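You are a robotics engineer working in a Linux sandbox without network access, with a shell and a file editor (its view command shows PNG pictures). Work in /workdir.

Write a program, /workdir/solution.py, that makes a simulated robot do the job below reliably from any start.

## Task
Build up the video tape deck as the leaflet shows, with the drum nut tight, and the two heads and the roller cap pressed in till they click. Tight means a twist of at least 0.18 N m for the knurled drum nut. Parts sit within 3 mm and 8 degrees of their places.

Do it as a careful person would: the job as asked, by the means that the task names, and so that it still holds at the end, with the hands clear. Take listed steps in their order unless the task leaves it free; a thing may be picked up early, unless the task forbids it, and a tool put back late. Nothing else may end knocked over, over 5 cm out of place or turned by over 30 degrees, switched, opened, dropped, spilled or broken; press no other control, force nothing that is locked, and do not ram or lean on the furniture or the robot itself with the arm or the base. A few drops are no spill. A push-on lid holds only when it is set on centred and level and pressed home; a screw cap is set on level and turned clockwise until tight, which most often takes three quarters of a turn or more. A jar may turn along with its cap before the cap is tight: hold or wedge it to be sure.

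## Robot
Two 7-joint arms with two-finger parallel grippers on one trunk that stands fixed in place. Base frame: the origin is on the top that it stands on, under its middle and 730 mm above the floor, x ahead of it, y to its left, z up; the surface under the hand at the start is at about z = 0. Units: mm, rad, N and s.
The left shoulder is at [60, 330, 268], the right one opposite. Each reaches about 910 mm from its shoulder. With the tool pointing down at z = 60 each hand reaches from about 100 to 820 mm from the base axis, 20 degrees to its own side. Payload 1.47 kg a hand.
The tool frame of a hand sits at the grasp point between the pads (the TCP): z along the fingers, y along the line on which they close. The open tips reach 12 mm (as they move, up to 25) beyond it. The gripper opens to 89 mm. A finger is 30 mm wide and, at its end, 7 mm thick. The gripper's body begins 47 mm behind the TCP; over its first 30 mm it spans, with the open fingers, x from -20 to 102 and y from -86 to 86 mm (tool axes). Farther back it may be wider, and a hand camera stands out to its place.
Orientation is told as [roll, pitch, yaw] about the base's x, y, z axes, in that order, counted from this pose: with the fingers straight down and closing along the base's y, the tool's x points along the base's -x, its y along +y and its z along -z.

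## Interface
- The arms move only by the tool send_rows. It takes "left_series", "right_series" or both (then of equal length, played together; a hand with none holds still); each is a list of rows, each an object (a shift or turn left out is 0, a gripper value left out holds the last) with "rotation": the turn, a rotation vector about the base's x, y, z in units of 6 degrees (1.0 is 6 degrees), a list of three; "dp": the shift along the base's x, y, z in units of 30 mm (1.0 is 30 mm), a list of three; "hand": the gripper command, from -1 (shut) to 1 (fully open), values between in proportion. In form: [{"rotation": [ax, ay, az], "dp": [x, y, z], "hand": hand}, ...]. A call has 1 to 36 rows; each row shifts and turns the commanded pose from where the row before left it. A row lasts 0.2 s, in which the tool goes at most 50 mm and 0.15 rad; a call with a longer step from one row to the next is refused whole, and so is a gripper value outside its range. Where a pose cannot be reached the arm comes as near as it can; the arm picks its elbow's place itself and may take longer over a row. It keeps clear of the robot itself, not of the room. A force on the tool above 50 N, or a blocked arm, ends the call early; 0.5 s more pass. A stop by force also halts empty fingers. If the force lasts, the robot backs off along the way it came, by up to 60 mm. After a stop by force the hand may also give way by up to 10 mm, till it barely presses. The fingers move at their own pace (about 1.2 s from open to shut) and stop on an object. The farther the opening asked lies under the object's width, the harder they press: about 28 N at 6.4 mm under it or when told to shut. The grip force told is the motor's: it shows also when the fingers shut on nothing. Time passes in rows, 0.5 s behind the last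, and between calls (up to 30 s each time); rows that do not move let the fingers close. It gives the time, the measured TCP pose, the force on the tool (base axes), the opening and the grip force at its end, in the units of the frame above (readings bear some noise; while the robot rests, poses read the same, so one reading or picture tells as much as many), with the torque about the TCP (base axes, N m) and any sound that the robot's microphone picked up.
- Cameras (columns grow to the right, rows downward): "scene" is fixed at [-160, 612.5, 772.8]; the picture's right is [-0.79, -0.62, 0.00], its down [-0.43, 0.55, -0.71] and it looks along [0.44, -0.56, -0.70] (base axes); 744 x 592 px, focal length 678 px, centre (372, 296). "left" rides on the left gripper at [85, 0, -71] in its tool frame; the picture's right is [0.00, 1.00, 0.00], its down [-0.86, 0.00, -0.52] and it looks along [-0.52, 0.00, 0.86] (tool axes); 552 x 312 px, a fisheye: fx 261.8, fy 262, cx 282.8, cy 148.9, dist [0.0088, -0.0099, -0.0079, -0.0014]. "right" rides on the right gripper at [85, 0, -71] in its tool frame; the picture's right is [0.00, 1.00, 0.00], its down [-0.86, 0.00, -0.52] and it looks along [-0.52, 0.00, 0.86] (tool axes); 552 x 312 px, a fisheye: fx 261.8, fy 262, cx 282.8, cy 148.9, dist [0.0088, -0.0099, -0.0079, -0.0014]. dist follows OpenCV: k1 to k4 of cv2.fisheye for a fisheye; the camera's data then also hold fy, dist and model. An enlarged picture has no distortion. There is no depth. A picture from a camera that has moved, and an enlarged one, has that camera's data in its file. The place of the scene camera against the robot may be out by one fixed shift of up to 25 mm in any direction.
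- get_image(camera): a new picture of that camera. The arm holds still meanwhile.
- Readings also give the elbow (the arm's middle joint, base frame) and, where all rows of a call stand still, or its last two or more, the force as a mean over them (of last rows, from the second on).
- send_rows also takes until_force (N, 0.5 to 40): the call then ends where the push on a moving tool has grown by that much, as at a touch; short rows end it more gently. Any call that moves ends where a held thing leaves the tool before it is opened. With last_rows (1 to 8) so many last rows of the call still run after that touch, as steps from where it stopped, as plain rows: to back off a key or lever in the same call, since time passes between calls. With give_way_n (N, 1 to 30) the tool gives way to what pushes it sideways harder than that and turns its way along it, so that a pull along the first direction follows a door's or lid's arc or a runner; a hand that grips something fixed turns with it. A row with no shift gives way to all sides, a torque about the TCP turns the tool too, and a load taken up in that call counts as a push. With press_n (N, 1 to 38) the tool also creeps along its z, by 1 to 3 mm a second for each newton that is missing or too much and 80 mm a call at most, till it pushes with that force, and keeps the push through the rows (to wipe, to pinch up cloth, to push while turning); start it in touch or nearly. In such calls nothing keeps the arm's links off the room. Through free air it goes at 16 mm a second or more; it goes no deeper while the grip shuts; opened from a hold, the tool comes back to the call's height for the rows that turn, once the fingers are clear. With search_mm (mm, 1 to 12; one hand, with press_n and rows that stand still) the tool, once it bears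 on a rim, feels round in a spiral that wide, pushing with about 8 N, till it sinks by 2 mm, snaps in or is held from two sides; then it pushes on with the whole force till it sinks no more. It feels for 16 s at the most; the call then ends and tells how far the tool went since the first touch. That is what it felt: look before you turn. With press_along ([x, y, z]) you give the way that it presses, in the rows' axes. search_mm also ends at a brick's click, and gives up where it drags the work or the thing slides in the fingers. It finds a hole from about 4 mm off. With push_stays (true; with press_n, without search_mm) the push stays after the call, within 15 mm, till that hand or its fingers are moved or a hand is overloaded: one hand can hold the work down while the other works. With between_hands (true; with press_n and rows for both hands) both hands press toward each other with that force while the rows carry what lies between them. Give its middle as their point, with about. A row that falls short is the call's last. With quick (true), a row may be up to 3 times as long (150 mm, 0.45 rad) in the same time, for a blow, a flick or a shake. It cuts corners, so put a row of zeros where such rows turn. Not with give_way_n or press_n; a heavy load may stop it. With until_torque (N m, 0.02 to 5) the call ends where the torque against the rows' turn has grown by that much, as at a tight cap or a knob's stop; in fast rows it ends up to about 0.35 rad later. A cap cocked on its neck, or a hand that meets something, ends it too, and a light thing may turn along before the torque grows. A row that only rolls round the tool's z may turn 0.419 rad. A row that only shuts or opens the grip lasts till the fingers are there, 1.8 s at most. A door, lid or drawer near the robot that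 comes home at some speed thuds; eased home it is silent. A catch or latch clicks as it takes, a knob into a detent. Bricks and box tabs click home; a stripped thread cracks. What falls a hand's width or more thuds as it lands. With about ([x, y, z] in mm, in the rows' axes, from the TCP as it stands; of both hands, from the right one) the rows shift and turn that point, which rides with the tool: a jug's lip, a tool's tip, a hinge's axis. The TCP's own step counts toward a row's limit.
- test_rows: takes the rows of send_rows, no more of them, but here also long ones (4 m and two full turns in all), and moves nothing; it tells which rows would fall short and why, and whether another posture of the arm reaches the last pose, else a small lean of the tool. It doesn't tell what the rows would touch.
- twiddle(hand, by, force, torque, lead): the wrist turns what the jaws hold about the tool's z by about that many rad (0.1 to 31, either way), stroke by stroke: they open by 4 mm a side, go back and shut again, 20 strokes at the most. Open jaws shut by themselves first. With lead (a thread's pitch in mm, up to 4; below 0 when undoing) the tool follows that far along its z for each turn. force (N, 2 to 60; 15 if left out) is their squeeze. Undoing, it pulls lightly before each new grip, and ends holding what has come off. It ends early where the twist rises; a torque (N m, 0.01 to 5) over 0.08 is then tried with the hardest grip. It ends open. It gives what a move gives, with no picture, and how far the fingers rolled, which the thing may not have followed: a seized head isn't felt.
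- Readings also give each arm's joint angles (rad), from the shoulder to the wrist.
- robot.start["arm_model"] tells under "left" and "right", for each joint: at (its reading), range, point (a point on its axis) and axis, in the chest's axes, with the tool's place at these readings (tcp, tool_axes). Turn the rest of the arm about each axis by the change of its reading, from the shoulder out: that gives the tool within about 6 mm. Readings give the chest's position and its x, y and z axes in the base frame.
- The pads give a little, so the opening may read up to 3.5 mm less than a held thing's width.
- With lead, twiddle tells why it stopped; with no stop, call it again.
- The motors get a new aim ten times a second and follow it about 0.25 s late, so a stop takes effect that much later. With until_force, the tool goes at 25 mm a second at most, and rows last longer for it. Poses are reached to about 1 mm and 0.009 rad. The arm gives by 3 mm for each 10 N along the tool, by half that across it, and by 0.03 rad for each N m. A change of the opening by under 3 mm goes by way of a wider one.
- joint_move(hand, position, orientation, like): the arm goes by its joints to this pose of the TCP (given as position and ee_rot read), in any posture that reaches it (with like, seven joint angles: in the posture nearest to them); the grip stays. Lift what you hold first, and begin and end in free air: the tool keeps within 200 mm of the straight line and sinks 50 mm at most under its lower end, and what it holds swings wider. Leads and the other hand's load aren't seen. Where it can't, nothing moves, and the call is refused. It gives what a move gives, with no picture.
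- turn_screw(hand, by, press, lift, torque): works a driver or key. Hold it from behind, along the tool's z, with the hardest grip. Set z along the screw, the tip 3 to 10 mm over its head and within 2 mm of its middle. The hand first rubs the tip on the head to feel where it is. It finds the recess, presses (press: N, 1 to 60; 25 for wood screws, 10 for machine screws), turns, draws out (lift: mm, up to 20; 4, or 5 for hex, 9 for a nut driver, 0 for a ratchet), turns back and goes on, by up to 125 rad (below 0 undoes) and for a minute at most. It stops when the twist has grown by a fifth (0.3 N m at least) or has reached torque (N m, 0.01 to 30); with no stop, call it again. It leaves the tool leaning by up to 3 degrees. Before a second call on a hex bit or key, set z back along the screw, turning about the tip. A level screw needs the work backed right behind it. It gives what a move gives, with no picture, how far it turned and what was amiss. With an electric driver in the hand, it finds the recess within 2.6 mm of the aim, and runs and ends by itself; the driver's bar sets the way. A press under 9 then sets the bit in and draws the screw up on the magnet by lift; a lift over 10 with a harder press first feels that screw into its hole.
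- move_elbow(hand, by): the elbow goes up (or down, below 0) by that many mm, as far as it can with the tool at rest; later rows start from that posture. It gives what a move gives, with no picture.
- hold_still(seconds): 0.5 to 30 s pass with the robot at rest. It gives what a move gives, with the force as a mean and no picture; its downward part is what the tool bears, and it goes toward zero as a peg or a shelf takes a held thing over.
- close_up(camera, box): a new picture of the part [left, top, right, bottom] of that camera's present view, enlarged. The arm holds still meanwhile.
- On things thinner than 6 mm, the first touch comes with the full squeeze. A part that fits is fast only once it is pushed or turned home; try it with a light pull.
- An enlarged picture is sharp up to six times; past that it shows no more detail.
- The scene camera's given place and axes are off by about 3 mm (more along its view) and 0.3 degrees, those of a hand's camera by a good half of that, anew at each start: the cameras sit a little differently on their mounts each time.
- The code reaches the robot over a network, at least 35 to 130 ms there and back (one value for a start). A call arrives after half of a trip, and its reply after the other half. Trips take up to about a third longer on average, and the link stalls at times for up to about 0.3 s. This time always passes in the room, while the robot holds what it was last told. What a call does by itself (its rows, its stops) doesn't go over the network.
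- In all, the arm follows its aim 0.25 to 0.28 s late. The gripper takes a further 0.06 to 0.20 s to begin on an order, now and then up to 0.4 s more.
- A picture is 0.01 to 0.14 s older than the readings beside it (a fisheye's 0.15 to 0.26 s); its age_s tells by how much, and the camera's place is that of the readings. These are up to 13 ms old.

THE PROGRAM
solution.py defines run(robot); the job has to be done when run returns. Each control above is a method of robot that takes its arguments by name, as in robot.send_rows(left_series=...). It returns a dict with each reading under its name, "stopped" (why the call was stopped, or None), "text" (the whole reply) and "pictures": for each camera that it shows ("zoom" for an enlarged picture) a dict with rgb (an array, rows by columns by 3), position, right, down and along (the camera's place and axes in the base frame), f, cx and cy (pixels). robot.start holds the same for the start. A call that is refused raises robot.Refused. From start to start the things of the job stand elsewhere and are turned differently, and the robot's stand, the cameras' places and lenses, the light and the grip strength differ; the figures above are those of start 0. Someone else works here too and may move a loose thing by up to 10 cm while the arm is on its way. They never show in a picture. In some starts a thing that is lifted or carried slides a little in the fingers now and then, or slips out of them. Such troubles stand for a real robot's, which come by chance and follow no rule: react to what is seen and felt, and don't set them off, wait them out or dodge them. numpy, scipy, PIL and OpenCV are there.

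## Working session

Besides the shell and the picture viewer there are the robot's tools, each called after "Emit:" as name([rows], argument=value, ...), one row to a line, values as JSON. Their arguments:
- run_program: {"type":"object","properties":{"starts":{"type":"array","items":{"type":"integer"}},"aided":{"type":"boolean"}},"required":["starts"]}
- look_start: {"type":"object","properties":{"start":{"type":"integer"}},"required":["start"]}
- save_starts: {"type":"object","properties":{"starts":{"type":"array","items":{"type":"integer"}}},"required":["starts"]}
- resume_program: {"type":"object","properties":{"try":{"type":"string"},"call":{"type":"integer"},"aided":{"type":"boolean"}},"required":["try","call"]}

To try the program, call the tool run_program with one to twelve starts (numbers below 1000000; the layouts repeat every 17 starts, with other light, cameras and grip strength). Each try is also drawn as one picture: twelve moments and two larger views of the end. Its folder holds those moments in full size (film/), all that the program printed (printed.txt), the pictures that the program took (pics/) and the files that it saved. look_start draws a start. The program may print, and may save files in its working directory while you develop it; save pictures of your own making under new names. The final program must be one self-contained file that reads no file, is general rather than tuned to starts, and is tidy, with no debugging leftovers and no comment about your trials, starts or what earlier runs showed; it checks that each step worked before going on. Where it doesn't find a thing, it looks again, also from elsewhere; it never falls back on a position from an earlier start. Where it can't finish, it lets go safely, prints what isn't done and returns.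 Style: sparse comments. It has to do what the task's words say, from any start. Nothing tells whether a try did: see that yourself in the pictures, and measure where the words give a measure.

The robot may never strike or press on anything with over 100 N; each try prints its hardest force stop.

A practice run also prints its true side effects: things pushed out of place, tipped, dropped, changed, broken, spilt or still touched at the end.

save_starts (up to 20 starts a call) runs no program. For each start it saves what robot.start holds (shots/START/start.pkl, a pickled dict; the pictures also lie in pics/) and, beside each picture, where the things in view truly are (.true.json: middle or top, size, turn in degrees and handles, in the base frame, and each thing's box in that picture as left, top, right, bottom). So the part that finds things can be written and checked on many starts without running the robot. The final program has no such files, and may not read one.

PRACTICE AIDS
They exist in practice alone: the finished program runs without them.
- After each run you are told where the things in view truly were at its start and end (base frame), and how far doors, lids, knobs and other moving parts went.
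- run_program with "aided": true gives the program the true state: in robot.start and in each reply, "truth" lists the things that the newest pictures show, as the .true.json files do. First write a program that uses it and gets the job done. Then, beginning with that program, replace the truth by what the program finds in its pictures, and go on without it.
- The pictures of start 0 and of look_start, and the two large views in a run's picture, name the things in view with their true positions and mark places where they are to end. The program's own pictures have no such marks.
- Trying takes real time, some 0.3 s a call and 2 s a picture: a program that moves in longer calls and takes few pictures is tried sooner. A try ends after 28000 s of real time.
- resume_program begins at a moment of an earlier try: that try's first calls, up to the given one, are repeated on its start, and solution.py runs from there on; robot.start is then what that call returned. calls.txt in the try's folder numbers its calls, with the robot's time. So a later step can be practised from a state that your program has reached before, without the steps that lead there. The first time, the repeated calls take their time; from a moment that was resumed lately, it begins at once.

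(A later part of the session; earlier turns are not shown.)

```bash
cd /workdir; cat src/a_head.py src/e_hand.py; cat dev/z_log.py
```

```text
"""Builds up the video tape deck as its leaflet shows. Lengths in mm, angles in rad."""
from itertools import product

import cv2
import numpy as np
from scipy import ndimage
from scipy.optimize import linear_sum_assignment
from scipy.spatial.transform import Rotation

UP = np.array([0., 0., 1.])
DOWN = np.diag([-1., 1., -1.])
DEG = np.pi / 180


class Trouble(Exception):
    """A step did not work out."""


def unit(v):
    v = np.asarray(v, float)
    return v / (np.linalg.norm(v, axis=-1, keepdims=True) + 1e-12)


def wrap(a):
    return (a + np.pi) % (2 * np.pi) - np.pi


def rot_y(a):
    c, s, o = np.cos(a), np.sin(a), np.zeros_like(a, float)
    return np.stack([c, o, s, o, o + 1, o, -s, o, c], -1).reshape(np.shape(a) + (3, 3))


def rot_z(a):
    c, s, o = np.cos(a), np.sin(a), np.zeros_like(a, float)
    return np.stack([c, -s, o, s, c, o, o, o, o + 1], -1).reshape(np.shape(a) + (3, 3))


def turn(vector):
    return Rotation.from_rotvec(vector).as_matrix()


def turn_vector(R):
    return Rotation.from_matrix(R).as_rotvec()


def align(a, b):
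    """The least turn that takes direction a to direction b."""
    axis = np.cross(a, b)
    if np.linalg.norm(axis) < 1e-6:
        axis = np.cross(a, [.6, .8, .01]) * 1e-9
    return turn(axis / np.linalg.norm(axis) * np.arctan2(np.linalg.norm(axis), np.dot(a, b)))


def pose(p=(0, 0, 0), R=np.eye(3)):
    T = np.eye(4)
    T[:3, :3], T[:3, 3] = R, p
    return T


def inverse(T):
    return pose(-T[:3, :3].T @ T[:3, 3], T[:3, :3].T)


def apply(T, points):
    return np.asarray(points, float) @ T[:3, :3].T + T[:3, 3]


def shifted(T, by):
    return pose(T[:3, 3] + by, T[:3, :3])


def heading(T):
    return np.arctan2(T[1, 0], T[0, 0])


def lean(T):
    return np.arccos(np.clip(T[2, 2], -1, 1))


# ---------------------------------------------------------------- moving a hand

SAFE_HEIGHT = 92.


def viewer(target, distance, azimuth, elevation):
    """The tool pose from which the camera sees target, along this direction, a little above its own axis."""
    flat = np.array([np.cos(azimuth), np.sin(azimuth), 0])
    ahead = flat * np.cos(elevation) - UP * np.sin(elevation)
    right = np.cross(flat, UP)
    R = np.c_[right, np.cross(ahead, right), ahead] @ turn([-8 * DEG, 0, 0])
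    return pose(target - distance * ahead, R) @ inverse(CAMERA_ON_TOOL)


class Hand:
    """One arm with its gripper and camera."""

    def __init__(self, cell, side):
        self.cell, self.side = cell, side
        self.arm = Arm(side, cell.reading)
        self.lens = cell.reading['pictures'][side]
        self.mount, self.calibrated, self.mat = np.eye(4), False, None
        self.part, self.held, self.hold = None, None, None
        self.other, self.parked = None, False
        self.aim = self.tool

    def read(self, name):
        return np.array(self.cell.reading[f'{self.side}_{name}'], float)

    @property
    def q(self):
        return self.read('joint angles')

    @property
    def width(self):
        return float(self.read('width'))

    @property
    def tool(self):
        return pose(self.read('position'), Rotation.from_euler('xyz', self.read('ee_rot')).as_matrix() @ DOWN)

    def balls(self):
        load = [np.r_[self.part.middle(self.held), self.part.bulk]] if self.part else []
        return np.vstack([hand_balls(self.width), *load])

    def space(self, solids, balls):
        centres, radii, _ = self.other.arm.balls(self.other.q, self.other.balls())
        other = centres[0][radii > 12], radii[radii > 12]
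        return Space(self.arm, balls, solids, other, 380 if self.part else 540, self.cell.play)

    def send(self, rows, goal=None, **options):
        """Sends rows that lead to goal. The arm stops a little off its aim each time, so the aim is kept track of."""
        reply = self.cell.command('send_rows', **{self.side + '_series': rows}, **options)
        goal, tool = self.aim if goal is None else goal, self.tool
        miss = tool[:3, 3] - goal[:3, 3]
        if reply['stopped'] or 'press_n' in options:
            way = UP if 'press_n' in options else unit(goal[:3, 3] - self.aim[:3, 3])
            goal = shifted(goal, way * (miss @ way))
            miss = tool[:3, 3] - goal[:3, 3]
        turned_off = np.linalg.norm(turn_vector(goal[:3, :3].T @ tool[:3, :3])) > .012
        self.aim = tool if turned_off or np.linalg.norm(miss) > 2.5 else shifted(goal, miss / 6)
        return reply

    def grip(self, width):
        return self.send([{'hand': float(np.clip(width / 44.5 - 1, -1, 1))}, {}])

    def press(self, force, rows=6):
        """Presses straight down, and tells whether something clicked."""
        reply = self.send([{}] * rows, press_n=force, press_along=[0, 0, -1])
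        return any(word in str(reply.get('heard')) for word in ('snap', 'click'))

    def glide(self, goal, step=20., sweep=.08, **options):
        """Moves the tool straight to goal, step mm and sweep rad to a row, and tells why it stopped short, if it did."""
        while True:
            shift, twist = goal[:3, 3] - self.aim[:3, 3], turn_vector(goal[:3, :3] @ self.aim[:3, :3].T)
            count = int(max(np.linalg.norm(shift) / step, np.linalg.norm(twist) / sweep)) + 1
            row = {'dp': (shift / count / 30).tolist(), 'rotation': (twist / count / (6 * DEG)).tolist()}
            share, before = min(36 / count, 1), self.tool
            stopped = self.send([row] * min(count, 36), nudge(self.aim, np.r_[shift, twist] * share), **options)['stopped']
            if stopped or count <= 36 or np.allclose(before, self.tool, atol=.3):
                return stopped

    def creep(self, goal):
        """Moves to goal near things, and gives up at a touch."""
        for _ in range(2):
            if self.glide(goal, 5, .04, until_force=5):
                raise Trouble('the hand met something')
            if np.linalg.norm((self.tool - goal)[:3, 3]) < 3.5 and np.linalg.norm((self.tool - goal)[:3, :3]) < .06:
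                return
        raise Trouble('the hand does not get to its place')

    def rise(self):
        """Lifts the hand straight up into free air."""
        goal = raised(self.aim, self.balls())
        if goal[2, 3] > self.aim[2, 3] + 3 and self.glide(goal, 5, until_force=12):
            raise Trouble('the hand was stopped as it rose')

    def settle(self, goal, within=.5):
        """Brings the tool to goal, trying until it has come to rest close to it."""
        for attempt in range(10):
            if self.glide(goal, 8):
                raise Trouble('the hand was stopped on its way')
            miss = self.tool[:3, 3] - goal[:3, 3]
            if np.linalg.norm(miss * [1, 1, .4]) < within + .04 * attempt:
                return
        if np.linalg.norm(miss) > 2.5:
            raise Trouble('the hand does not get to its place')

    def options(self, paths, costs, solids, balls, toll):
        """(cost, path number, posture at its first pose) for straight paths that the arm can follow, best first.
        The toll for getting into a posture counts for the choice, but isn't part of the cost."""
        order, found = np.argsort(costs)[:min(np.isfinite(costs).sum(), 160)], []
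        for first in range(0, len(order), 32):
            if not found or with_toll(found, toll)[0][0] > costs[order[first]] + 2:
                found += self.options_among(order[first:first + 32], paths, costs, self.space(solids, balls), toll)
        return sorted(found, key=lambda option: option[0] + toll(option[2]))

    def options_among(self, chosen, paths, costs, space, toll):
        q, index = self.arm.postures(paths[chosen, -1], 40)
        index = chosen[index]
        cost = costs[index] + toll(q) + self.arm.strain(q)
        keep = np.argsort(cost)[:900]
        gap = space.clearance(q[keep])
        order = np.argsort(cost[keep] + crowding(gap))[:min(60, (gap > 3).sum())]
        q, index, gap = q[keep][order], index[keep][order], gap[order]
        strain = self.arm.strain(q)
        for leg in range(paths.shape[1] - 2, -1, -1):
            if len(q):
                trail, miss = self.arm.follow(q, paths[index, leg], 5)
                gap = np.where(miss < .5, np.minimum(gap, space.clearance(trail[:, :5]).min(1)), -1)
                strain = np.maximum(strain, self.arm.strain(trail).max(1))
                q = trail[:, -1]
        cost = costs[index] + strain + crowding(gap)
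        return [(cost[k], index[k], q[k]) for k in np.flatnonzero(np.isfinite(cost))]

    def toll(self):
        return effort(self.q, self.part is not None)

    def travel(self, options):
        """Takes the arm through free air to the best of the options that it can get to; gives its path number."""
        space = self.space(self.cell.room.solids(SAFE_HEIGHT), self.balls())
        options = with_toll([o for o in options if space.clearance(o[2]) > 1], self.toll())
        near = [o for o in options[:12] if o[0] < options[0][0] + 1]
        tries = [(o, 0) for o in near] + [(o, 60) for o in near[:4]] + [(o, 500) for o in options[:2] + options[4::6][:10]]
        for seed, ((_, index, goal), rounds) in enumerate(tries):
            path = space.route(self.q, goal, rounds, seed)
            self.parked &= not path
            if path and all(self.swing(q) for q in path):
                return index
        raise Trouble(f'the {self.side} arm finds no free way')

    def swing(self, q, cuts=3):
        """Moves the joints to q; a move that the robot refuses, as it would swing a load too far, is cut in two."""
        T = self.arm.tool(q)
        try:
            reply = self.cell.command('joint_move', hand=self.side, position=T[:3, 3].tolist(), like=q.tolist(),
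                                      orientation=Rotation.from_matrix(T[:3, :3] @ DOWN).as_euler('xyz').tolist())
        except self.cell.robot.Refused:
            return cuts > 0 and self.swing((self.q + q) / 2, cuts - 1) and self.swing(q, cuts - 1)
        self.aim = pose(self.tool[:3, 3], T[:3, :3])
        if reply['stopped']:
            self.aim = self.tool
            raise Trouble('the arm was stopped on its way')
        return abs(self.q - q).max() < .3

    def free_options(self, poses, costs=None):
        solids, balls, poses = self.cell.room.solids(SAFE_HEIGHT), self.balls(), np.array(poses)
        costs = np.zeros(len(poses)) if costs is None else np.array(costs, float)
        return self.options(poses[:, None], costs + crowding(hand_gap(solids, balls, poses)), solids, balls, self.toll())

    def look(self, target, size):
        """An enlarged picture, about size mm across, around target."""
        self.cell.rest()
        v = apply(inverse(self.tool @ CAMERA_ON_TOOL), target)
        lens, aside = self.lens, np.hypot(v[0], v[1]) + 1e-9
        frame = np.array(np.shape(lens['rgb'])[1::-1], float)
        half = np.clip(np.arctan2(size / 2, np.linalg.norm(v)) * lens['f'], 30, frame[1] / 2)
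        middle = np.array([lens['cx'], lens['cy']]) + lens['f'] * np.arctan2(aside, v[2]) * v[:2] / aside
        middle = np.clip(middle, half, frame - half)
        reply = self.cell.robot.close_up(camera=self.side, box=np.r_[middle - half, middle + half].tolist())
        return View(reply['pictures']['zoom'], self.tool, self.width, self.mount, self.links(self.q), self.mat)

    def links(self, q):
        """Centres and radii of the balls that cover this arm, at q, and the other arm with its hand."""
        centres, radii, link = self.arm.balls(q, self.balls())
        theirs, their_radii, _ = self.other.arm.balls(self.other.q, self.other.balls())
        return np.vstack([centres[0][link < 6], theirs[0]]), np.r_[radii[link < 6], their_radii]

    def view_options(self, target, size, choices, solids):
        """Options for seeing target from these (distance, azimuth, elevation, cost), with the arms out of the way."""
        poses = np.array([viewer(target, *choice[:3]) for choice in choices])
        eyes = (poses @ CAMERA_ON_TOOL)[:, :3, 3]
        rays = target + unit(eyes - target)[:, None] * np.arange(25, 200, 8)[:, None]
        costs = np.array([choice[3] for choice in choices]) + np.maximum(15 - solids.distance(rays).min(1), 0) / 4
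        field = np.vstack([target + circle(size * share, count) for share, count in ((.1, 3), (.3, 8), (.5, 12))])
        return [(cost + 12 * behind_balls(eyes[k], field, *self.links(q)).mean(), k, q)
                for cost, k, q in self.free_options(poses, costs)]


def effort(start, loaded):
    """The cost of getting from the posture start to another; with a load, the wrist should not have to swing over."""
    def toll(q):
        change = abs(q - start)
        return (.35 if loaded else .25) * np.linalg.norm(change, axis=-1) + (change[..., 4] > 2) * (8 if loaded else .6)
    return toll


def with_toll(options, toll):
    return sorted([(cost + toll(q), k, q) for cost, k, q in options], key=lambda option: option[0])


def raised(T, balls):
    """T, lifted if need be until the balls are in free air."""
    return shifted(T, UP * max(SAFE_HEIGHT + 12 - (apply(T, balls[:, :3])[:, 2] - balls[:, 3]).min(), 0))


def hand_gap(solids, balls, poses):
    """The least gap between the solids and the balls of a hand at each of these poses."""
    centres = balls[:, :3] @ poses[:, :3, :3].transpose(0, 2, 1) + poses[:, None, :3, 3]
    return (solids.distance(centres) - balls[:, 3]).min(1)


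def crowding(gap):
    return np.where(gap > 3, np.maximum(35 - gap, 0) ** 2 / 400, np.inf)



import json, sys, time as _time, traceback
np.set_printoptions(precision=2, suppress=True, linewidth=220)
_LOG, _JM = open('log.txt', 'w'), open('jm.txt', 'w')
def log(*a):
    print(*a, file=_LOG, flush=True)
class Logged:
    def __init__(s, robot):
        s.r, s.start, s.Refused, s.n, s.k, s.last, s.truth = robot, robot.start, robot.Refused, 0, 0, robot.start, {}
        s.take(robot.start)
    def take(s, r):
        for name in {t['name'] for t in r.get('truth') or []}:
            new = [t for t in r['truth'] if t['name'] == name]
            old = [t for t in s.truth.get(name, []) if 'guide' in name and len(new) < 2 and np.linalg.norm(np.subtract(t['centre'], new[0]['centre'])) > 5]
            s.truth[name] = (new + old[:1])
    def jm(s, name, k, r):
        if name == 'joint_move':
            h = k['hand']; o = 'left' if h == 'right' else 'right'
            print(json.dumps(dict(n=s.n, hand=h, q=s.last[h + '_joint angles'], other=s.last[o + '_joint angles'], like=k['like'], w=s.last[h + '_width'], g=s.last[h + '_finger_force'], got=r and r[h + '_joint angles'], dt=r and r['time'] - s.last['time'])), file=_JM, flush=True)
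    def __getattr__(s, name):
        def call(**k):
            s.n += 1
            brief = {a: (len(v) if 'series' in a else np.round(v, 2).tolist() if isinstance(v, (list, float)) else v) for a, v in k.items() if a not in ('like', 'orientation', 'box')}
            try: r = getattr(s.r, name)(**k)
            except s.Refused as e:
                s.n -= 1; log('   REFUSED', name, brief, e); s.jm(name, k, None); raise
            s.jm(name, k, r)
            s.take(r)
            if name in ('close_up', 'get_image'):
                p = dict(list(r['pictures'].values())[0]); f = 'p%03d' % s.k; s.k += 1
                cv2.imwrite(f + '.png', p.pop('rgb')[:, :, ::-1], [cv2.IMWRITE_PNG_COMPRESSION, 1])
                T = {h: pose(s.last[h + '_position'], Rotation.from_euler('xyz', s.last[h + '_ee_rot']).as_matrix() @ DOWN) for h in ('left', 'right')}
                p.update(q={h: s.last[h + '_joint angles'] for h in T}, cam=k['camera'], left=T['left'], right_=T['right'], lw=s.last['left_width'], rw=s.last['right_width'], truth=r.get('truth'), call=s.n, note=getattr(s, 'note', None) if 'note' in s.__dict__ else None)
                json.dump({a: (v.tolist() if isinstance(v, np.ndarray) else v) for a, v in p.items()}, open(f + '.json', 'w'))
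                log('  #%d %s %s' % (s.n, f, k['camera']))
            else:
                s.last = r; h = k.get('hand') or ('left' if 'left_series' in k else 'right' if 'right_series' in k else None)
                extra = [l for l in r['text'].split('\n') if not l.startswith(('left_', 'right_', 'time:', 'chest', 'head pan', 'hardest')) and 'joints allow' not in l and l.strip()]
                if h: log('  #%d %.0fs %s %s -> %s F%s M%s w%.1f g%.0f %s' % (s.n, r['time'], name, ' '.join('%s=%s' % x for x in brief.items()), r[h + '_position'], r[h + '_force'], r[h + '_ft_torque'], r[h + '_width'], r[h + '_finger_force'], ' | '.join(extra)))
                elif extra: log('  #%d' % s.n, ' | '.join(extra))
            return r
        return call
TRUE_NAMES = {'sound head': 'silver sound head', 'erase head': 'red erase head', 'lower drum': 'dull lower drum', 'head drum': 'green-topped head drum', 'drum nut': 'knurled drum nut', 'pinch roller': 'rubber pinch roller', 'roller cap': 'yellow roller cap', 'guide roller': 'white guide roller', 'small gear': 'small blue gear', 'large gear': 'large white gear', 'clutch wheel': 'orange clutch wheel', 'black reel': 'black reel table', 'grey reel': 'grey reel table'}

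def rel(A, B, short=False):
    D = inverse(A) @ B
    if short:
        return np.r_[(B[:3, 3] - A[:3, 3])[[0, 2]], turn_vector(B[:3, :3] @ A[:3, :3].T)[1] / DEG].round(1).tolist()
    return np.r_[D[:3, 3], turn_vector(D[:3, :3]) / DEG].round(2).tolist()
_run, _print = run, print
def print(*a, **k):
    _print(*a, **k)
    if 'file' not in k: log('PRINT', *a)
def _trace(cls, name):
    f = getattr(cls, name)
    def g(self, *a, **k):
        log('>>', name, *[x.name for x in a if isinstance(x, Part)])
        self.robot.note = name + ' ' + ''.join(x.name for x in a if isinstance(x, Part))
        return f(self, *a, **k)
    setattr(cls, name, g)
for _n in 'survey search calibrate find_deck inspect take place set_down confirm back_off screw press_on check_deck finish'.split(): _trace(Job, _n)
_pin = pin_down
def pin_down(part, views, *a):
    r = _pin(part, views, *a); log('   pin', len(views), a[-1], part.middle(r[0]), 'lean %.0f share %.2f edges %.2f' % (lean(r[0]) / DEG, r[1], r[2])); return r
_plan = plan_grip
def plan_grip(cell, hand, part, errand):
    t0 = _time.process_time(); r = _plan(cell, hand, part, errand)
    log('   plan', hand.side, errand, r[1] and ('%.1f' % r[0], 'pitch %.0f' % (r[1].hold.pitch / DEG), r[1].hold.T[:3, 3], r[1].hold.width), '%.0fs' % (_time.process_time() - t0)); return r
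def run(robot):
    t0 = _time.time(); robot = Logged(robot)
    try: _run(robot)
    except Exception: print(traceback.format_exc()[-500:])
    import resource; print('%d calls %d pics %.0f s real, %.0f s sim, %.0f cpu, %d MB' % (robot.n, robot.k, _time.time() - t0, robot.last['time'], _time.process_time(), resource.getrusage(0).ru_maxrss >> 10))
```

```bash
cd /workdir; cat src/g_find.py src/i_grasp.py
```

```text
# ---------------------------------------------------------------- finding the parts

def resting_turns(part, detail):
    """Ways in which a part may be turned as it rests: roughly (0), finely (1), or with the rare ones too (2)."""
    def ring(tilt, count, spin=0., span=2 * np.pi):
        return [rot_z(a) @ rot_y(tilt * DEG) @ rot_z(spin) for a in np.arange(count) * span / count]

    if part.round:
        turns = [np.eye(3)] + (ring(14, 8) + ring(28, 14) + ring(43, 18) if detail else ring(25, 7) + ring(45, 7))
        if part.two_ended:
            return turns + ring(90, 12, span=np.pi) + (ring(68, 20) if detail else [])
        if detail == 2:
            turns += [R for tilt in range(60, 170, 15) for R in ring(tilt, int(22 * np.sin(tilt * DEG)))]
        return turns + ring(90, 12) + ring(180, 1)
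    turns = ring(0, 12, span=np.pi)
    for spin in (0, np.pi / 2):
        turns += ring(90, 24, spin) if detail else ring(90, 8, spin, np.pi)
        turns += [R for tilt in (22, 45, 68, 112, 150) for R in ring(tilt, 20, spin)] if detail == 2 else []
    return turns + ring(180, 12, span=np.pi) if detail else turns


def likely(part, T):
    """Parts seldom rest upside down, and flat ones seldom on their rims."""
    tall = part.height > 1.8 * part.radius
    return 1. if lean(T) < (100 if tall else 55) * DEG or part.two_ended else .97 if not part.round else .75


def evidence(part, T, view, shifts=np.zeros((1, 3))):
    """What the picture's colours and edges say for the part at T, moved by each shift, and the most they could say."""
    shape, middle = part.shape, part.middle(T)
    eye, centre = apply(inverse(T), view.eye), view.project(middle)
    moves = view.project(middle + shifts) - centre
    step = part.bulk / 10
    pixels = centre + np.mgrid[-11:12, -11:12].reshape(2, -1).T * step / view.pixel_size(middle)
    reach, piece = shape.cast(eye, view.rays(pixels) @ T[:3, :3])
    colours = np.where(np.isfinite(reach), shape.colours[piece], '')
    score, most = np.zeros(len(shifts)), 0.
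    for colour in set(colours) & set(COLOURS):
        at = pixels[colours == colour, None]
        score += .3 * step ** 2 * sample(view.odds(colour), at + moves).sum(0)
        most += .3 * step ** 2 * (.7 * sample(view.clear(), at) + .3).sum()
    points, tangents = shape.edges(eye)
    at = view.project(apply(T, points))
    along = view.project(apply(T, points + tangents)) - at
    length = np.linalg.norm(along, axis=1) * view.pixel_size(middle) * shape.gap
    x, y = unit(along).T
    grain = sample(view.grain(), at[:, None] + moves)
    score += (length * (y * y - x * x)) @ grain[..., 0] - (length * 2 * x * y) @ grain[..., 1]
    return score, most + length @ (.7 * sample(view.clear(), at[:, None])[:, 0] + .3)


def guesses(part, views, near, reach, room, detail):
    """(score, share of the best possible, pose) for each way that the part may rest near a point, best first."""
    steps = np.arange(-reach, reach + .1, 1.2)
    shifts = np.stack(np.meshgrid(steps, steps, [0.]), -1).reshape(-1, 3)
    found = []
    for R in resting_turns(part, detail):
        for z in room.levels(near, reach + part.radius):
            T = part.resting(np.r_[near[:2], z], R)
            score, most = (sum(column) for column in zip(*[evidence(part, T, view, shifts) for view in views]))
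            best = score.max() * likely(part, T)
            found.append((best, best / most, shifted(T, shifts[score.argmax()])))
    return sorted(found, key=lambda guess: -guess[0])


def spots(part, views, free, count=8):
    """Points on the table where the part's colours gather in a blob."""
    colours = set(part.shape.colours) & set(COLOURS)
    sigma, amount = part.radius / CELL * .6, 0
    for view in views:
        paint = free * plan([view], lambda v: np.max([v.likeness(c) for c in colours], 0) * (1 - v.ground()), part.height * .7 + 4)
        near, wide = (cv2.GaussianBlur(paint, (0, 0), s) for s in (sigma, 3 * sigma))
        reach = int(3.2 * sigma) + 1
        around = np.max([np.roll(near, np.round(step[:2]).astype(int), (0, 1)) for step in circle(reach, 10)], 0)
        amount = np.maximum(amount, near - wide / 2 - around / 2)
    peaks = np.argwhere((amount == ndimage.maximum_filter(amount, 2 * int(2 * sigma) + 5)) & (amount > .03) & free)
    return [np.array([PLAN_X[i, j], PLAN_Y[i, j], part.height / 2])
            for i, j in sorted(peaks, key=lambda peak: -amount[tuple(peak)])[:count]]


def stands_free(part, T, view, room):
    """How much of what shows round the part is table, board or deck, as it is for a real one."""
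    ring = view.project(part.middle(T) + circle(part.bulk + 8, 24))[None]
    bare = sample(view.ground(), ring)
    if PLATE in room.levels(part.middle(T), part.bulk + 8):
        bare = np.maximum(bare, sample(view.likeness('plate'), ring))
    shown = sample(view.clear(), ring)
    return (bare * shown + .25 * (1 - shown)).mean()


def sightings(part, views, room, free):
    """(worth, share, pose) of whatever looks like the part in the views."""
    found = []
    for point in part.not_at[-4:]:
        free = free & ~near_on_plan(point, 12)
    for point in spots(part, views, free):
        clearness = [sample(view.clear(), view.project(point + circle(part.radius, 8))[None]).mean()
                     + .5 * unit(view.eye - point)[2] for view in views]
        view = views[np.argmax(clearness)]
        score, share, T = guesses(part, [view], point, 9, room, 0)[0]
        if share > .2:
            share *= min(stands_free(part, T, view, room) / .7, 1) ** 2
            found.append((score * share, share, T))
    return found


def share_out(parts, views, room, free):
    """Gives each part the pose of a sighting of its own, or None, so that together they explain the views best."""
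    places, doubtful = [], parts
    for _ in range(2):
        seen = [(part, *sighting) for part in {p.name: p for p in doubtful}.values() for sighting in sightings(part, views, room, free)]
        for part, worth, share, T in sorted(seen, key=lambda sighting: -sighting[1]):
            place = next((p for p in places if np.linalg.norm((p[0] - part.middle(T))[:2]) < .6 * (p[1] + part.radius)), None)
            if place is None:
                place = part.middle(T), part.radius, {}
                places.append(place)
            if worth > place[2].get(part.name, (0,))[0]:
                place[2][part.name] = worth, share, T
        table = [[place[2].get(part.name, (0, 0, None)) for place in places] + [(0, 0, None)] * len(parts) for part in parts]
        _, chosen = linear_sum_assignment([[entry[0] for entry in row] for row in table], maximize=True)
        doubtful = []
        for part, row, k in zip(parts, table, chosen):
            _, share, part.T = row[k]
            if share < .5:
                doubtful.append(part)
            else:
                free = free & ~near_on_plan(part.middle(), part.radius + 4)


def near_on_plan(point, reach):
    return np.hypot(PLAN_X - point[0], PLAN_Y - point[1]) < reach


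def laid_flat(part, T, room):
    """The nearest pose in which the part lies flat on what is under it, and the angle between the two."""
    ends = np.vstack([np.eye(3), -np.eye(3)])
    up = unit(T[2, :3] * [1, 1, 0]) if part.round and abs(T[2, 2]) < .7 else ends[(ends @ T[2, :3]).argmax()]
    under = np.r_[part.middle(T)[:2], room.levels(part.middle(T), 0)[-1]]
    return part.resting(under, align(T[:3, :3] @ up, UP) @ T[:3, :3]), np.arccos(min(up @ T[2, :3], 1))


def pin_down(part, views, near, reach, room, detail):
    """The part's pose near a point, the share of the evidence for it, and the share of its edges seen."""
    found = []
    for _, _, T in guesses(part, views, near, reach, room, detail)[:6]:
        T = fit(part.shape, T, views, [3, 3, 1.5, .15, .15, .15], (2, 1.5, 1.1, .8, .6, .45, .3))
        flat, tilt = laid_flat(part, T, room)
        on_edge = len(room.levels(part.middle(T), part.radius * .9)) > 1
        poses = [(T, .8 if tilt < 6 * DEG or not on_edge else .93)]
        if tilt < 20 * DEG:
            poses.append((fit(part.shape, flat, views, [3, 3, .05, .001, .001, .1], (1.5, 1, .7, .5, .4, .3, .3)), 1))
        for T, prior in poses:
            score, most = (sum(column) for column in zip(*[evidence(part, T, view) for view in views]))
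            edges = support(part.shape, T, views)
            found.append((score[0] * likely(part, T) * prior * (edges + .3), T, score[0] / most, edges))
    return max(found, key=lambda f: f[0])[1:]
# ---------------------------------------------------------------- planning a grip

PAD_HALF = 15.
WIDE, NARROW = 14., 7.
NUT_STROKES = 2., 1.


class Hold:
    """A way to grip a part: the tool's pose in the part's axes, the width between the fingers, and a cost."""

    def __init__(self, part, T, width, pitch, cost):
        self.T, self.width, self.pitch, self.cost = T, width, pitch, cost
        self.depth = tip_reach(width) - apply(inverse(T), part.shape.points)[:, 2].min()


def holds(part, over_end):
    """Ways to grip the part from its top end, or from its bottom end; best first."""
    half, (low, high), end = part.half, part.zone, np.eye(4)
    floors, contact = [(low, 0), (low + 3, .4)], (low - 3, high)
    if low > 4 and part.radius < 2 * half.max():
        floors, contact = floors + [(3, .6)], (0, high)
    if over_end:
        end, floors, contact = part.flip, [(3, 0), (6, .4)], (0, part.height)
        if part.round:
            radius, z0, z1 = part.shape.rounds[part.shape.rounds[:, 2].argmax(), 2:]
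            half, contact = (radius, radius), (part.height - z1, part.height - z0)
    found = []
    for side in range(1 if part.round else 2):
        width, across = 2 * half[1 - side], 0 if part.round else half[side] - 2
        touch = np.array([(x, 0, z) for x in (-across, 0, across) for z in np.linspace(*contact, 40)])
        for pitch in np.arange(-90, 91, 15) * DEG:
            R = rot_y(pitch) @ DOWN
            for offset in (0, -5, 5, -10, 10):
                for floor, cost in floors:
                    tip = np.array([offset, 0, floor + PAD_HALF * abs(np.sin(pitch))])
                    on_pad = (touch - tip) @ R
                    on_pad = touch[(abs(on_pad[:, 0]) < PAD_HALF - 2) & (on_pad[:, 2] < 0) & (on_pad[:, 2] > -35)]
                    length = np.ptp(on_pad[:, 2]) if len(on_pad) else 0
                    if length > 4.5:
                        T = end @ pose(R=rot_z(side * np.pi / 2)) @ pose(tip - tip_reach(width) * R[:, 2], R)
                        found.append(Hold(part, T, width, pitch, cost + abs(offset) / 8 + max(11 - length, 0) / 3))
    return sorted(found, key=lambda hold: hold.cost)


def pinches(part):
    """Ways to pinch the part from above, across any level direction, just as it lies."""
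    axis, found = part.T[:3, 2 if part.round else abs(part.T[2, :3]).argmin()], []
    for yaw in np.arctan2(axis[1], axis[0]) + np.arange(0, 360, 30) * DEG:
        points = apply(part.T, part.shape.points) @ rot_z(yaw)
        across = points[:, 1]
        sides = points[across < across.min() + .1], points[across > across.max() - .1]
        low, high = np.max([side.min(0) for side in sides], 0), np.min([side.max(0) for side in sides], 0)
        width, skew = np.ptp(across), np.hypot(*np.maximum(low - high, 0)[::2])
        touch = pose(R=rot_z(yaw)) @ pose([*(low + high)[:2] / 2, high[2]])
        for pitch, offset, depth in product(np.arange(-44, 45, 22) * DEG, (0, -9, 9), (4, 7, 12)):
            T = inverse(part.T) @ touch @ pose(R=rot_y(pitch) @ DOWN) @ pose((offset, 0, depth - tip_reach(width)))
            found.append(Hold(part, T, width, pitch, 1 + 10 * skew / width + abs(offset) / 8 + max(8 - depth, 0) / 2))
    return found


class Reach:
    """The ways for a hand to come, with a hold, to a part at one of several poses."""

    def __init__(self, hand, part, hold, poses, costs, solids, sweep=0., leeway=0.):
        self.hand, self.part, self.hold, self.solids, self.sweep, self.leeway = hand, part, hold, solids, sweep, leeway
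        self.poses, self.grips = poses, poses @ hold.T
        self.open = hand_balls(hold.width + WIDE)
        self.bulk = self.open[self.open[:, 3] > 12]
        tilt = np.arccos(np.clip(-self.grips[:, 2, 2], -1, 1))
        self.costs = np.where(tilt < 80 * DEG, costs + (tilt / (40 * DEG)) ** 2, np.inf)
        self.openings = np.zeros(len(poses))
        live = np.isfinite(self.costs)
        self.costs[live] += crowding(hand_gap(solids, self.bulk, self.grips[live]))
        live = np.isfinite(self.costs)
        wide, narrow = self.finger_cost(live, WIDE), self.finger_cost(live, NARROW) + 1
        self.costs[live] += np.minimum(wide, narrow)
        self.openings[live] = hold.width + np.where(wide < narrow, WIDE, NARROW)

    def finger_cost(self, which, extra):
        balls = np.vstack([hand_balls(self.hold.width), hand_balls(self.hold.width + extra)])
        gap = np.min([hand_gap(self.solids, balls[balls[:, 3] < 12], self.grips[which] @ pose((0, 0, -back)))
                      for back in (0, self.hold.depth / 2, self.hold.depth)], 0)
        return np.where(gap > .8 - self.leeway, np.maximum(2.5 - gap, 0) + np.maximum(10 - gap, 0) / 10, np.inf)

    def options(self, loaded, toll):
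        """Options for Hand.travel; a loaded hand comes straight down, an empty one along its fingers."""
        if loaded:
            balls = np.vstack([self.open, np.r_[self.part.middle(inverse(self.hold.T)), self.part.bulk]])
            paths = [[raised(grip, balls), grip] for grip in self.grips]
        else:
            paths = [[raised(before(grip, self.hold), self.open), before(grip, self.hold), grip] for grip in self.grips]
        if self.sweep:
            paths = [path + [rolled(path[-1], -self.sweep)] for path in paths]
        return self.hand.options(np.array(paths), self.costs, self.solids, self.bulk, toll)


def before(grip, hold):
    """The tool's pose with the fingertips a little short of the part."""
    return grip @ pose((0, 0, -hold.depth - 10))


def rolled(T, angle):
    return pose(T[:3, 3], rot_z(angle) @ T[:3, :3])


def twins(part, finely):
    """The poses that the part has to all appearances."""
    T, spins = part.T, part.spins
    if part.round and lean(T) > .02:
        T = pose(T[:3, 3], rot_z(np.arctan2(T[1, 2], T[0, 2])) @ rot_y(lean(T)))
    if part.round and finely:
        spins = np.concatenate([spins @ pose(R=rot_z(a * DEG)) for a in (0, 3.75, 7.5, 11.25)])
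    return np.concatenate([T @ spins] + [T @ part.flip @ spins] * part.two_ended)


def free_places(cell, part, near, turns):
    """Poses, and their costs, in which the part could be set down on the table, turned in one of these ways."""
    points = np.array([(x, y, BOARD_TOP + 45) for x in range(170, 540, 20) for y in range(-380, 381, 20)], float)
    solids = cell.obstacles(part)
    solids.add_box((-135, -100, 0), (135, 100, 60), cell.room.deck)
    for other in cell.parts:
        if other is not part and other.T is not None and not other.fitted:
            solids.add_cylinder(*other.middle()[:2], other.bulk, 60)
    costs = np.linalg.norm(points - near, axis=1) / 400 + np.hypot(points[:, 0] - 380, abs(points[:, 1]) - 270) / 120
    usable = np.flatnonzero(solids.distance(points) > max(part.bulk + 15, 40))
    chosen = []
    for k in usable[np.argsort(costs[usable])]:
        levels = cell.room.levels(points[k], part.bulk + 10)
        if len(chosen) < 8 and len(levels) == 1 and all(np.hypot(*(points[k] - p)[:2]) > 70 for p, _ in chosen):
            chosen.append((np.r_[points[k, :2], levels], costs[k]))
    poses = [part.resting(point, rot_z(a * DEG) @ R) for point, _ in chosen for a in range(0, 360, 30) for R in turns]
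    return np.array(poses).reshape(-1, 4, 4), np.repeat([cost for _, cost in chosen], 12 * len(turns))


def errands(part):
    """What a grip can be for, with a cost: the seat, standing the part up, laying it down, or only moving it."""
    tilt = min(lean(part.T), np.pi - lean(part.T)) if part.two_ended else lean(part.T)
    detour = 4 + 3 * part.moves
    return ([('seat', 0)] * int(tilt < 55 * DEG) + [('stand' if tilt < 115 * DEG else 'lay', detour)]
            + [('move', 2 * detour + 7)] * int(tilt > 10 * DEG))


def goals_for(cell, part, errand):
    """Poses and costs for the end of an errand with the part."""
    if errand == 'seat':
        return cell.room.deck @ part.seat @ part.spins, 0
    if errand == 'back':
        return part.T[None], 0
    turns = {'stand': [np.eye(3)], 'move': [part.T[:3, :3]],
             'lay': [rot_y(s * np.pi / 2) @ rot_z(a * np.pi / 2) for s in (-1, 1) for a in range(1 if part.round else 2)]}[errand]
    poses, costs = free_places(cell, part, part.middle(), turns)
    if errand == 'move':
        costs = costs + 4 * abs(poses[:, 1, 2] + np.sign(poses[:, 1, 3]) * np.hypot(poses[:, 0, 2], poses[:, 1, 2])) / 2
    return poses, costs


def doubts(hand, part, grips):
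    """A cost for each of these tool poses that grows with every failed grip like it."""
    cost = np.zeros(len(grips))
    for by, T in part.failed_grips:
        angle = np.arccos(np.clip(((grips[:, :3, :3] * T[:3, :3]).sum((1, 2)) - 1) / 2, -1, 1))
        cost += 4 * (by is hand) * (np.linalg.norm(grips[:, :3, 3] - T[:3, 3], axis=1) < 30) * np.exp(-(angle / .7) ** 2)
    return cost


def paired_options(take, give):
    """Options for taking the part, each costed together with the best way of putting it down from there."""
    taking = take.options(False, take.hand.toll())
    if not taking or not give:
        return taking
    giving = give.options(True, effort(taking[0][2], True))
    if not giving:
        return []
    if giving[0][0] + effort(taking[0][2], True)(giving[0][2]) > give.costs.min() + 3:
        easiest = give.options(True, lambda q: 0) or giving
        taking, giving = taking + take.options(False, effort(easiest[0][2], True)), giving + easiest
    costs, _, postures = (np.array(column) for column in zip(*giving))
    return [(cost + (costs + effort(q, True)(postures)).min(), k, q) for cost, k, q in taking]


def plan_grip(cell, hand, part, errand):
    """The cost of the best hold with which the hand can run the errand, its Reach for the part, and the options."""
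    solids, candidates = cell.obstacles(part), holds(part, errand == 'lay')
    if errand == 'seat':
        candidates = [hold for hold in candidates if abs(hold.pitch) < 35 * DEG and not (part.screws and hold.T[0, 3])]
    candidates = list(product(candidates, [twins(part, cell.play < 1)]))
    if errand == 'move':
        candidates += product(pinches(part), [part.T[None]])
    goals, costs = goals_for(cell, part, errand)
    sweep = NUT_STROKES[-1] * (errand == 'seat' and part.screws)
    ranked = []
    for hold, poses in candidates if len(goals) else ():
        take = Reach(hand, part, hold, poses, doubts(hand, part, poses @ hold.T), solids)
        if np.isfinite(take.costs).any():
            give = errand != 'move' and Reach(hand, part, hold, goals, costs, solids, sweep)
            cost = hold.cost + 4 * abs(hold.pitch) * (errand == 'seat')
            ranked.append((cost + take.costs.min() + (give and give.costs.min()), cost, take, give))
    best, tried = (np.inf, None, []), []
    for least, cost, take, give in sorted(ranked, key=lambda entry: entry[0]):
        if best[0] <= least + 3.5:
            break
        tried.append(take.hold.T[:3, :3].round(2).tolist())
        options = paired_options(take, give) if tried.count(tried[-1]) < 3 else []
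        if options:
            best = min(best, (cost + with_toll(options, hand.toll())[0][0], take, options), key=lambda plan: plan[0])
    return best
```

```bash
cd /workdir; grep -h -A3 -B3 "stop at stroke" runs/01[89]_*/log.txt | cut -c1-150 | head -150
```

```text
  #356 849s send_rows left_series=1 -> [322.5, -92.2, 104.9] F[-0.2, 0.9, 0.1] M[-0.02, 0.0, 0.01] w33.8 g0 
  #357 851s send_rows left_series=2 -> [322.6, -92.4, 104.9] F[0.4, -1.3, 0.2] M[0.0, 0.04, 0.0] w26.6 g28 
  #358 858s send_rows left_series=29 until_torque=0.1 -> [322.7, -92.2, 104.6] F[-0.4, 0.7, -0.6] M[0.04, 0.01, -0.06] w25.3 g28 stopped in row 29 (le
   stop at stroke 18 height 0.33530673821791623
  #359 859s send_rows left_series=2 -> [322.7, -92.2, 104.5] F[-0.7, 0.7, -0.8] M[0.02, 0.0, 0.01] w33.9 g0 
  #360 863s send_rows left_series=14 -> [323.0, -92.7, 103.2] F[-0.2, 0.6, 0.4] M[0.01, -0.03, 0.01] w33.9 g0 
  #361 864s send_rows left_series=1 -> [323.0, -92.7, 103.3] F[0.4, 0.5, -0.4] M[0.02, 0.0, 0.04] w33.9 g0 
--
  #372 859s send_rows left_series=1 -> [386.1, -85.7, 103.8] F[-0.5, 0.3, 0.6] M[-0.02, 0.05, 0.0] w33.8 g0 
  #373 861s send_rows left_series=2 -> [385.9, -85.6, 103.8] F[-0.9, 0.3, -0.8] M[0.0, -0.04, -0.03] w26.3 g25 
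  #374 867s send_rows left_series=29 until_torque=0.1 -> [385.2, -85.1, 103.6] F[-0.5, 1.5, 0.8] M[0.0, -0.05, -0.05] w25.5 g25 stopped in row 25 (lef
   stop at stroke 19 height 0
  #375 868s send_rows left_series=2 -> [385.2, -85.1, 103.6] F[-0.9, 0.0, 0.0] M[0.01, 0.02, -0.02] w34.2 g0 
  #376 872s send_rows left_series=12 -> [385.6, -85.8, 103.9] F[0.0, 0.5, -0.3] M[0.0, 0.01, -0.01] w34.2 g0 
  #377 873s send_rows left_series=1 -> [385.7, -86.0, 104.0] F[0.1, 0.9, -0.1] M[0.0, 0.02, 0.0] w34.2 g0 
--
  #453 936s send_rows left_series=1 -> [332.3, -16.2, 102.1] F[0.2, -0.5, -0.7] M[0.03, 0.0, -0.02] w34.0 g0 
  #454 938s send_rows left_series=2 -> [333.2, -16.6, 102.1] F[-0.6, 0.2, -0.1] M[0.04, 0.04, -0.02] w26.3 g28 
  #455 943s send_rows left_series=29 until_torque=0.1 -> [334.1, -16.7, 102.0] F[1.3, -1.0, 0.0] M[0.05, 0.02, -0.1] w25.6 g27 stopped in row 23 (left
   stop at stroke 19 height 0.03528923000936679
  #456 945s send_rows left_series=2 -> [334.1, -16.7, 101.9] F[0.0, -1.4, 0.1] M[0.0, -0.01, 0.02] w33.9 g0 
  #457 948s send_rows left_series=11 -> [333.2, -15.3, 101.8] F[0.2, 0.0, -0.4] M[0.02, 0.02, 0.0] w33.9 g0 
  #458 949s send_rows left_series=1 -> [332.8, -15.4, 101.7] F[-0.3, -1.0, -0.5] M[-0.07, -0.04, -0.05] w33.9 g0 
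--
  #400 859s send_rows left_series=1 -> [164.3, -24.3, 104.1] F[-0.1, 0.1, -0.1] M[0.01, 0.06, 0.0] w34.0 g0 
  #401 860s send_rows left_series=2 -> [164.5, -23.8, 103.4] F[-1.5, -2.4, -0.3] M[-0.05, 0.0, -0.01] w26.3 g28 
  #402 864s send_rows left_series=29 until_torque=0.1 -> [163.3, -23.1, 103.3] F[-0.3, 2.2, 0.2] M[0.02, 0.11, -0.04] w25.5 g28 stopped in row 15 (lef
   stop at stroke 19 height 0
  #403 866s send_rows left_series=2 -> [163.3, -23.2, 103.3] F[0.4, 0.4, -0.8] M[-0.04, 0.0, -0.02] w34.0 g0 
  #404 868s send_rows left_series=7 -> [164.2, -23.9, 103.6] F[0.7, -0.6, -0.1] M[-0.03, 0.01, -0.01] w34.0 g0 
  #405 869s send_rows left_series=1 -> [164.3, -23.9, 103.7] F[0.6, -1.1, -0.3] M[-0.02, 0.0, -0.01] w34.0 g0 
--
  #459 1075s send_rows left_series=1 -> [407.7, 17.5, 103.2] F[-0.1, 0.5, 0.2] M[0.02, 0.0, -0.01] w33.9 g0 
  #460 1077s send_rows left_series=2 -> [407.6, 17.5, 103.1] F[-0.9, -0.7, -0.3] M[0.02, 0.03, -0.01] w26.3 g28 
  #461 1084s send_rows left_series=29 until_torque=0.1 -> [407.6, 17.3, 102.8] F[-0.9, 0.3, 0.6] M[0.03, 0.04, -0.05] w26.1 g28 stopped in row 29 (lef
   stop at stroke 18 height 0.6202340352225022
  #462 1085s send_rows left_series=2 -> [407.6, 17.3, 102.8] F[-0.6, 0.8, 0.4] M[-0.01, 0.0, 0.01] w34.1 g0 
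  #463 1089s send_rows left_series=14 -> [407.3, 17.8, 101.7] F[-0.3, -0.1, 0.1] M[-0.03, -0.01, 0.0] w34.1 g0 
  #464 1090s send_rows left_series=1 -> [407.1, 17.8, 101.2] F[1.0, -0.2, -0.5] M[-0.02, 0.05, 0.01] w34.1 g0 
--
  #332 800s send_rows left_series=1 -> [437.8, 42.9, 103.7] F[-0.3, 0.3, 0.0] M[-0.01, 0.0, 0.02] w33.6 g0 
  #333 802s send_rows left_series=2 -> [438.1, 43.1, 103.7] F[-0.7, -0.5, 0.8] M[0.0, -0.05, 0.03] w26.3 g28 
  #334 808s send_rows left_series=29 until_torque=0.1 -> [438.5, 43.1, 103.2] F[0.7, -1.1, -0.4] M[0.03, -0.01, -0.08] w26.3 g28 stopped in row 26 (le
   stop at stroke 18 height 0.5350116109139336
  #335 810s send_rows left_series=2 -> [438.5, 43.1, 103.1] F[-0.8, -0.3, 0.7] M[0.0, -0.02, -0.01] w33.9 g0 
  #336 813s send_rows left_series=13 -> [438.2, 43.6, 102.3] F[-0.4, 0.1, -0.7] M[0.02, -0.01, -0.01] w33.9 g0 
  #337 814s send_rows left_series=1 -> [438.1, 42.6, 102.2] F[0.1, 1.5, 0.0] M[0.02, -0.02, -0.03] w33.9 g0 
--
  #342 764s send_rows left_series=1 -> [282.2, 38.7, 102.6] F[0.3, 0.6, 0.7] M[0.01, 0.01, 0.02] w34.0 g0 
  #343 766s send_rows left_series=2 -> [282.1, 38.7, 102.6] F[-0.9, -0.3, 0.9] M[-0.05, 0.01, -0.04] w26.3 g24 
  #344 773s send_rows left_series=29 until_torque=0.1 -> [281.9, 38.9, 102.2] F[0.0, -1.4, 0.0] M[0.01, -0.03, -0.06] w25.8 g24 stopped in row 28 (lef
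   stop at stroke 19 height 0
  #345 774s send_rows left_series=2 -> [282.0, 38.9, 102.2] F[0.3, -0.5, 0.1] M[0.04, 0.01, -0.03] w34.1 g0 
  #346 778s send_rows left_series=14 -> [281.6, 39.6, 101.9] F[0.6, -0.1, -1.0] M[0.01, 0.0, 0.0] w34.1 g0 
  #347 779s send_rows left_series=1 -> [281.5, 39.4, 102.0] F[0.3, 0.2, 0.2] M[0.03, 0.03, 0.0] w34.1 g0 
--
  #466 1006s send_rows left_series=1 -> [352.9, 23.7, 104.6] F[-0.4, 0.0, 0.7] M[0.02, 0.01, 0.03] w33.9 g0 
  #467 1007s send_rows left_series=2 -> [352.8, 23.8, 104.6] F[-0.5, 0.1, 0.5] M[0.0, 0.0, 0.0] w26.8 g28 
  #468 1012s send_rows left_series=29 until_torque=0.1 -> [353.2, 22.7, 104.3] F[-0.4, 0.7, 0.4] M[-0.01, 0.0, -0.06] w26.8 g28 stopped in row 18 (lef
   stop at stroke 19 height 0
  #469 1013s send_rows left_series=2 -> [353.3, 22.7, 104.3] F[-1.0, -0.1, 0.1] M[0.05, 0.01, 0.01] w33.9 g0 
  #470 1016s send_rows left_series=9 -> [352.2, 23.2, 103.7] F[1.0, 0.5, -0.1] M[0.02, -0.01, 0.02] w33.9 g0 
  #471 1016s send_rows left_series=1 -> [352.2, 23.2, 103.5] F[0.4, -0.3, 0.1] M[0.03, -0.01, 0.0] w33.9 g0 
--
  #416 884s send_rows right_series=1 -> [453.0, 25.6, 103.2] F[0.2, -0.2, -0.4] M[-0.06, 0.0, -0.01] w34.1 g0 
  #417 885s send_rows right_series=2 -> [452.9, 25.7, 103.2] F[0.0, 0.6, -0.2] M[0.0, 0.0, 0.03] w26.6 g28 
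  #418 887s send_rows right_series=29 until_torque=0.1 -> [453.0, 25.4, 103.2] F[0.4, -0.4, 0.3] M[0.03, 0.03, -0.07] w26.6 g28 stopped in row 3 (righ
   stop at stroke 19 height 0
  #419 888s send_rows right_series=2 -> [452.9, 25.4, 103.2] F[-0.3, -0.4, 0.2] M[0.03, 0.02, -0.03] w33.8 g0 
  #420 889s send_rows right_series=2 -> [452.7, 26.1, 102.7] F[0.9, -0.4, -0.2] M[0.04, -0.01, 0.01] w33.8 g0 
  #421 890s send_rows right_series=1 -> [452.6, 26.1, 102.8] F[1.2, 0.4, -0.2] M[-0.02, 0.02, 0.01] w33.8 g0 
--
  #366 752s send_rows right_series=1 -> [349.1, -30.2, 102.9] F[1.1, 0.1, -0.3] M[0.04, 0.0, 0.02] w33.6 g0 
  #367 753s send_rows right_series=2 -> [349.2, -30.2, 103.0] F[-0.1, -0.1, -0.7] M[0.0, 0.02, -0.03] w26.6 g28 
  #368 758s send_rows right_series=29 until_torque=0.1 -> [349.1, -31.7, 102.6] F[0.1, -1.6, 0.1] M[-0.06, 0.02, -0.1] w26.6 g28 stopped in row 21 (ri
   stop at stroke 19 height 0.09717838838224502
  #369 759s send_rows right_series=2 -> [349.0, -31.7, 102.6] F[-0.2, -0.1, -0.4] M[0.03, 0.01, 0.01] w33.7 g0 
  #370 762s send_rows right_series=10 -> [348.6, -30.9, 102.8] F[1.3, -0.3, 0.0] M[0.04, 0.02, -0.03] w33.7 g0 
  #371 763s send_rows right_series=1 -> [349.7, -30.3, 103.0] F[0.2, -0.1, -0.6] M[0.01, 0.0, -0.01] w33.7 g0 
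--
  #470 809s send_rows left_series=1 -> [313.7, -69.0, 102.7] F[0.2, 0.2, 0.3] M[-0.01, 0.0, 0.01] w34.1 g0 
  #471 810s send_rows left_series=2 -> [314.0, -69.3, 102.8] F[0.5, -0.6, 0.4] M[-0.02, -0.02, 0.03] w26.8 g23 
  #472 812s send_rows left_series=15 until_torque=0.1 -> [314.1, -69.4, 102.7] F[0.7, -1.2, 0.2] M[0.01, -0.03, -0.1] w26.8 g23 stopped in row 8 (left
   stop at stroke 38 height 0.1739098067700109
  #473 814s send_rows left_series=2 -> [314.1, -69.4, 102.7] F[0.0, 0.2, 0.3] M[-0.02, -0.01, -0.03] w33.9 g0 
  #474 815s send_rows left_series=4 -> [312.9, -69.9, 102.8] F[-0.1, 0.4, -0.4] M[0.01, -0.02, 0.05] w33.9 g0 
  #475 816s send_rows left_series=1 -> [314.1, -69.8, 102.7] F[0.2, 0.4, -0.3] M[-0.02, 0.0, 0.03] w33.9 g0 
--
  #365 722s send_rows left_series=1 -> [207.6, 20.3, 107.1] F[-0.4, 0.3, 0.5] M[-0.04, -0.01, 0.01] w33.9 g0 
  #366 724s send_rows left_series=2 -> [207.5, 20.3, 107.2] F[0.9, -0.9, -0.8] M[0.0, 0.01, -0.02] w25.9 g28 
  #367 730s send_rows left_series=29 until_torque=0.1 -> [208.0, 20.0, 106.9] F[0.0, -0.4, 0.0] M[0.02, 0.04, -0.09] w25.8 g28 stopped in row 28 (left
   stop at stroke 18 height 0.11138201176820672
  #368 732s send_rows left_series=2 -> [208.0, 20.0, 106.9] F[0.0, 0.0, 0.1] M[0.02, 0.02, 0.0] w33.9 g0 
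  #369 735s send_rows left_series=14 -> [207.7, 19.8, 106.8] F[-0.2, 0.1, -0.7] M[0.02, 0.01, 0.04] w33.9 g0 
  #370 736s send_rows left_series=1 -> [208.0, 19.7, 107.0] F[-0.5, 0.6, -0.3] M[-0.01, -0.01, 0.02] w33.9 g0 
--
  #381 748s send_rows left_series=1 -> [324.0, 43.1, 105.0] F[-0.3, 0.1, 1.4] M[-0.02, 0.02, 0.01] w34.1 g0 
  #382 749s send_rows left_series=2 -> [323.9, 43.1, 105.0] F[-0.2, -0.2, -0.8] M[0.01, 0.0, -0.02] w26.4 g24 
  #383 755s send_rows left_series=29 until_torque=0.1 -> [323.1, 44.0, 104.3] F[-0.1, 0.8, 0.2] M[0.02, -0.01, -0.05] w25.6 g24 stopped in row 26 (lef
   stop at stroke 19 height 0
  #384 757s send_rows left_series=2 -> [323.1, 44.0, 104.3] F[0.2, 0.2, 0.0] M[-0.03, 0.01, -0.01] w34.1 g0 
  #385 760s send_rows left_series=13 -> [323.4, 42.5, 104.5] F[-0.4, -0.2, 0.1] M[0.02, 0.0, 0.01] w34.1 g0 
  #386 761s send_rows left_series=1 -> [324.7, 43.0, 103.6] F[-0.2, -0.3, 0.4] M[0.01, 0.01, -0.03] w34.1 g0 
--
  #419 806s send_rows left_series=1 -> [464.7, 7.3, 104.4] F[0.7, 0.3, 0.4] M[-0.03, 0.01, 0.01] w34.0 g0 
  #420 808s send_rows left_series=2 -> [465.0, 7.0, 104.5] F[1.8, -1.8, 0.1] M[-0.03, -0.04, -0.01] w26.4 g28 
  #421 811s send_rows left_series=29 until_torque=0.1 -> [464.6, 7.1, 104.3] F[0.4, 0.8, 0.0] M[0.02, -0.02, -0.05] w25.5 g27 stopped in row 13 (left 
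   stop at stroke 19 height 0.049100206929066914
  #422 812s send_rows left_series=2 -> [464.6, 7.1, 104.2] F[-0.1, 0.3, -0.3] M[0.02, 0.01, -0.03] w34.1 g0 
  #423 814s send_rows left_series=6 -> [464.6, 7.9, 103.0] F[0.1, -0.8, 0.0] M[0.01, 0.03, 0.01] w34.1 g0 
  #424 815s send_rows left_series=1 -> [464.5, 7.5, 103.0] F[0.6, -0.1, 0.5] M[0.0, 0.01, 0.0] w34.1 g0 
--
  #440 923s send_rows left_series=1 -> [248.1, 37.4, 103.1] F[1.2, 0.3, 0.0] M[0.0, -0.01, 0.0] w34.0 g0 
  #441 925s send_rows left_series=2 -> [247.6, 37.1, 103.0] F[-2.1, -0.2, 0.2] M[0.04, 0.07, -0.05] w26.5 g22 
  #442 931s send_rows left_series=29 until_torque=0.1 -> [248.5, 38.3, 102.7] F[0.2, 0.5, -0.3] M[0.06, 0.05, -0.03] w25.5 g21 stopped in row 28 (left
   stop at stroke 19 height 0.08099511879743027
  #443 933s send_rows left_series=2 -> [248.4, 38.3, 102.6] F[0.3, -0.3, 0.2] M[-0.03, -0.01, 0.01] w34.1 g0 
  #444 936s send_rows left_series=14 -> [248.4, 38.5, 102.7] F[0.4, 0.6, 0.4] M[0.03, 0.0, 0.01] w34.1 g0 
  #445 937s send_rows left_series=1 -> [248.4, 38.5, 102.8] F[-0.1, -0.1, -0.1] M[0.0, -0.04, 0.03] w34.1 g0 
--
  #401 810s send_rows left_series=1 -> [429.3, 30.9, 103.8] F[0.3, 0.0, -0.3] M[0.0, 0.01, -0.03] w34.0 g0 
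  #402 812s send_rows left_series=2 -> [429.6, 31.2, 103.7] F[0.8, 0.5, 1.2] M[0.0, 0.0, -0.03] w26.3 g22 
  #403 819s send_rows left_series=29 until_torque=0.1 -> [429.0, 31.4, 103.3] F[0.2, 1.4, 0.1] M[0.01, 0.01, -0.07] w26.0 g22 stopped in row 29 (left 
   stop at stroke 18 height 0.5742540731951706
  #404 820s send_rows left_series=2 -> [429.0, 31.4, 103.3] F[-0.2, 0.6, -0.4] M[0.01, -0.01, -0.02] w33.9 g0 
  #405 824s send_rows left_series=15 -> [429.3, 31.2, 103.8] F[1.1, 0.6, 0.1] M[0.04, 0.03, 0.0] w33.9 g0 
  #406 825s send_rows left_series=1 -> [429.2, 31.3, 103.5] F[0.4, 0.1, 1.2] M[-0.01, -0.01, -0.01] w33.9 g0 
```

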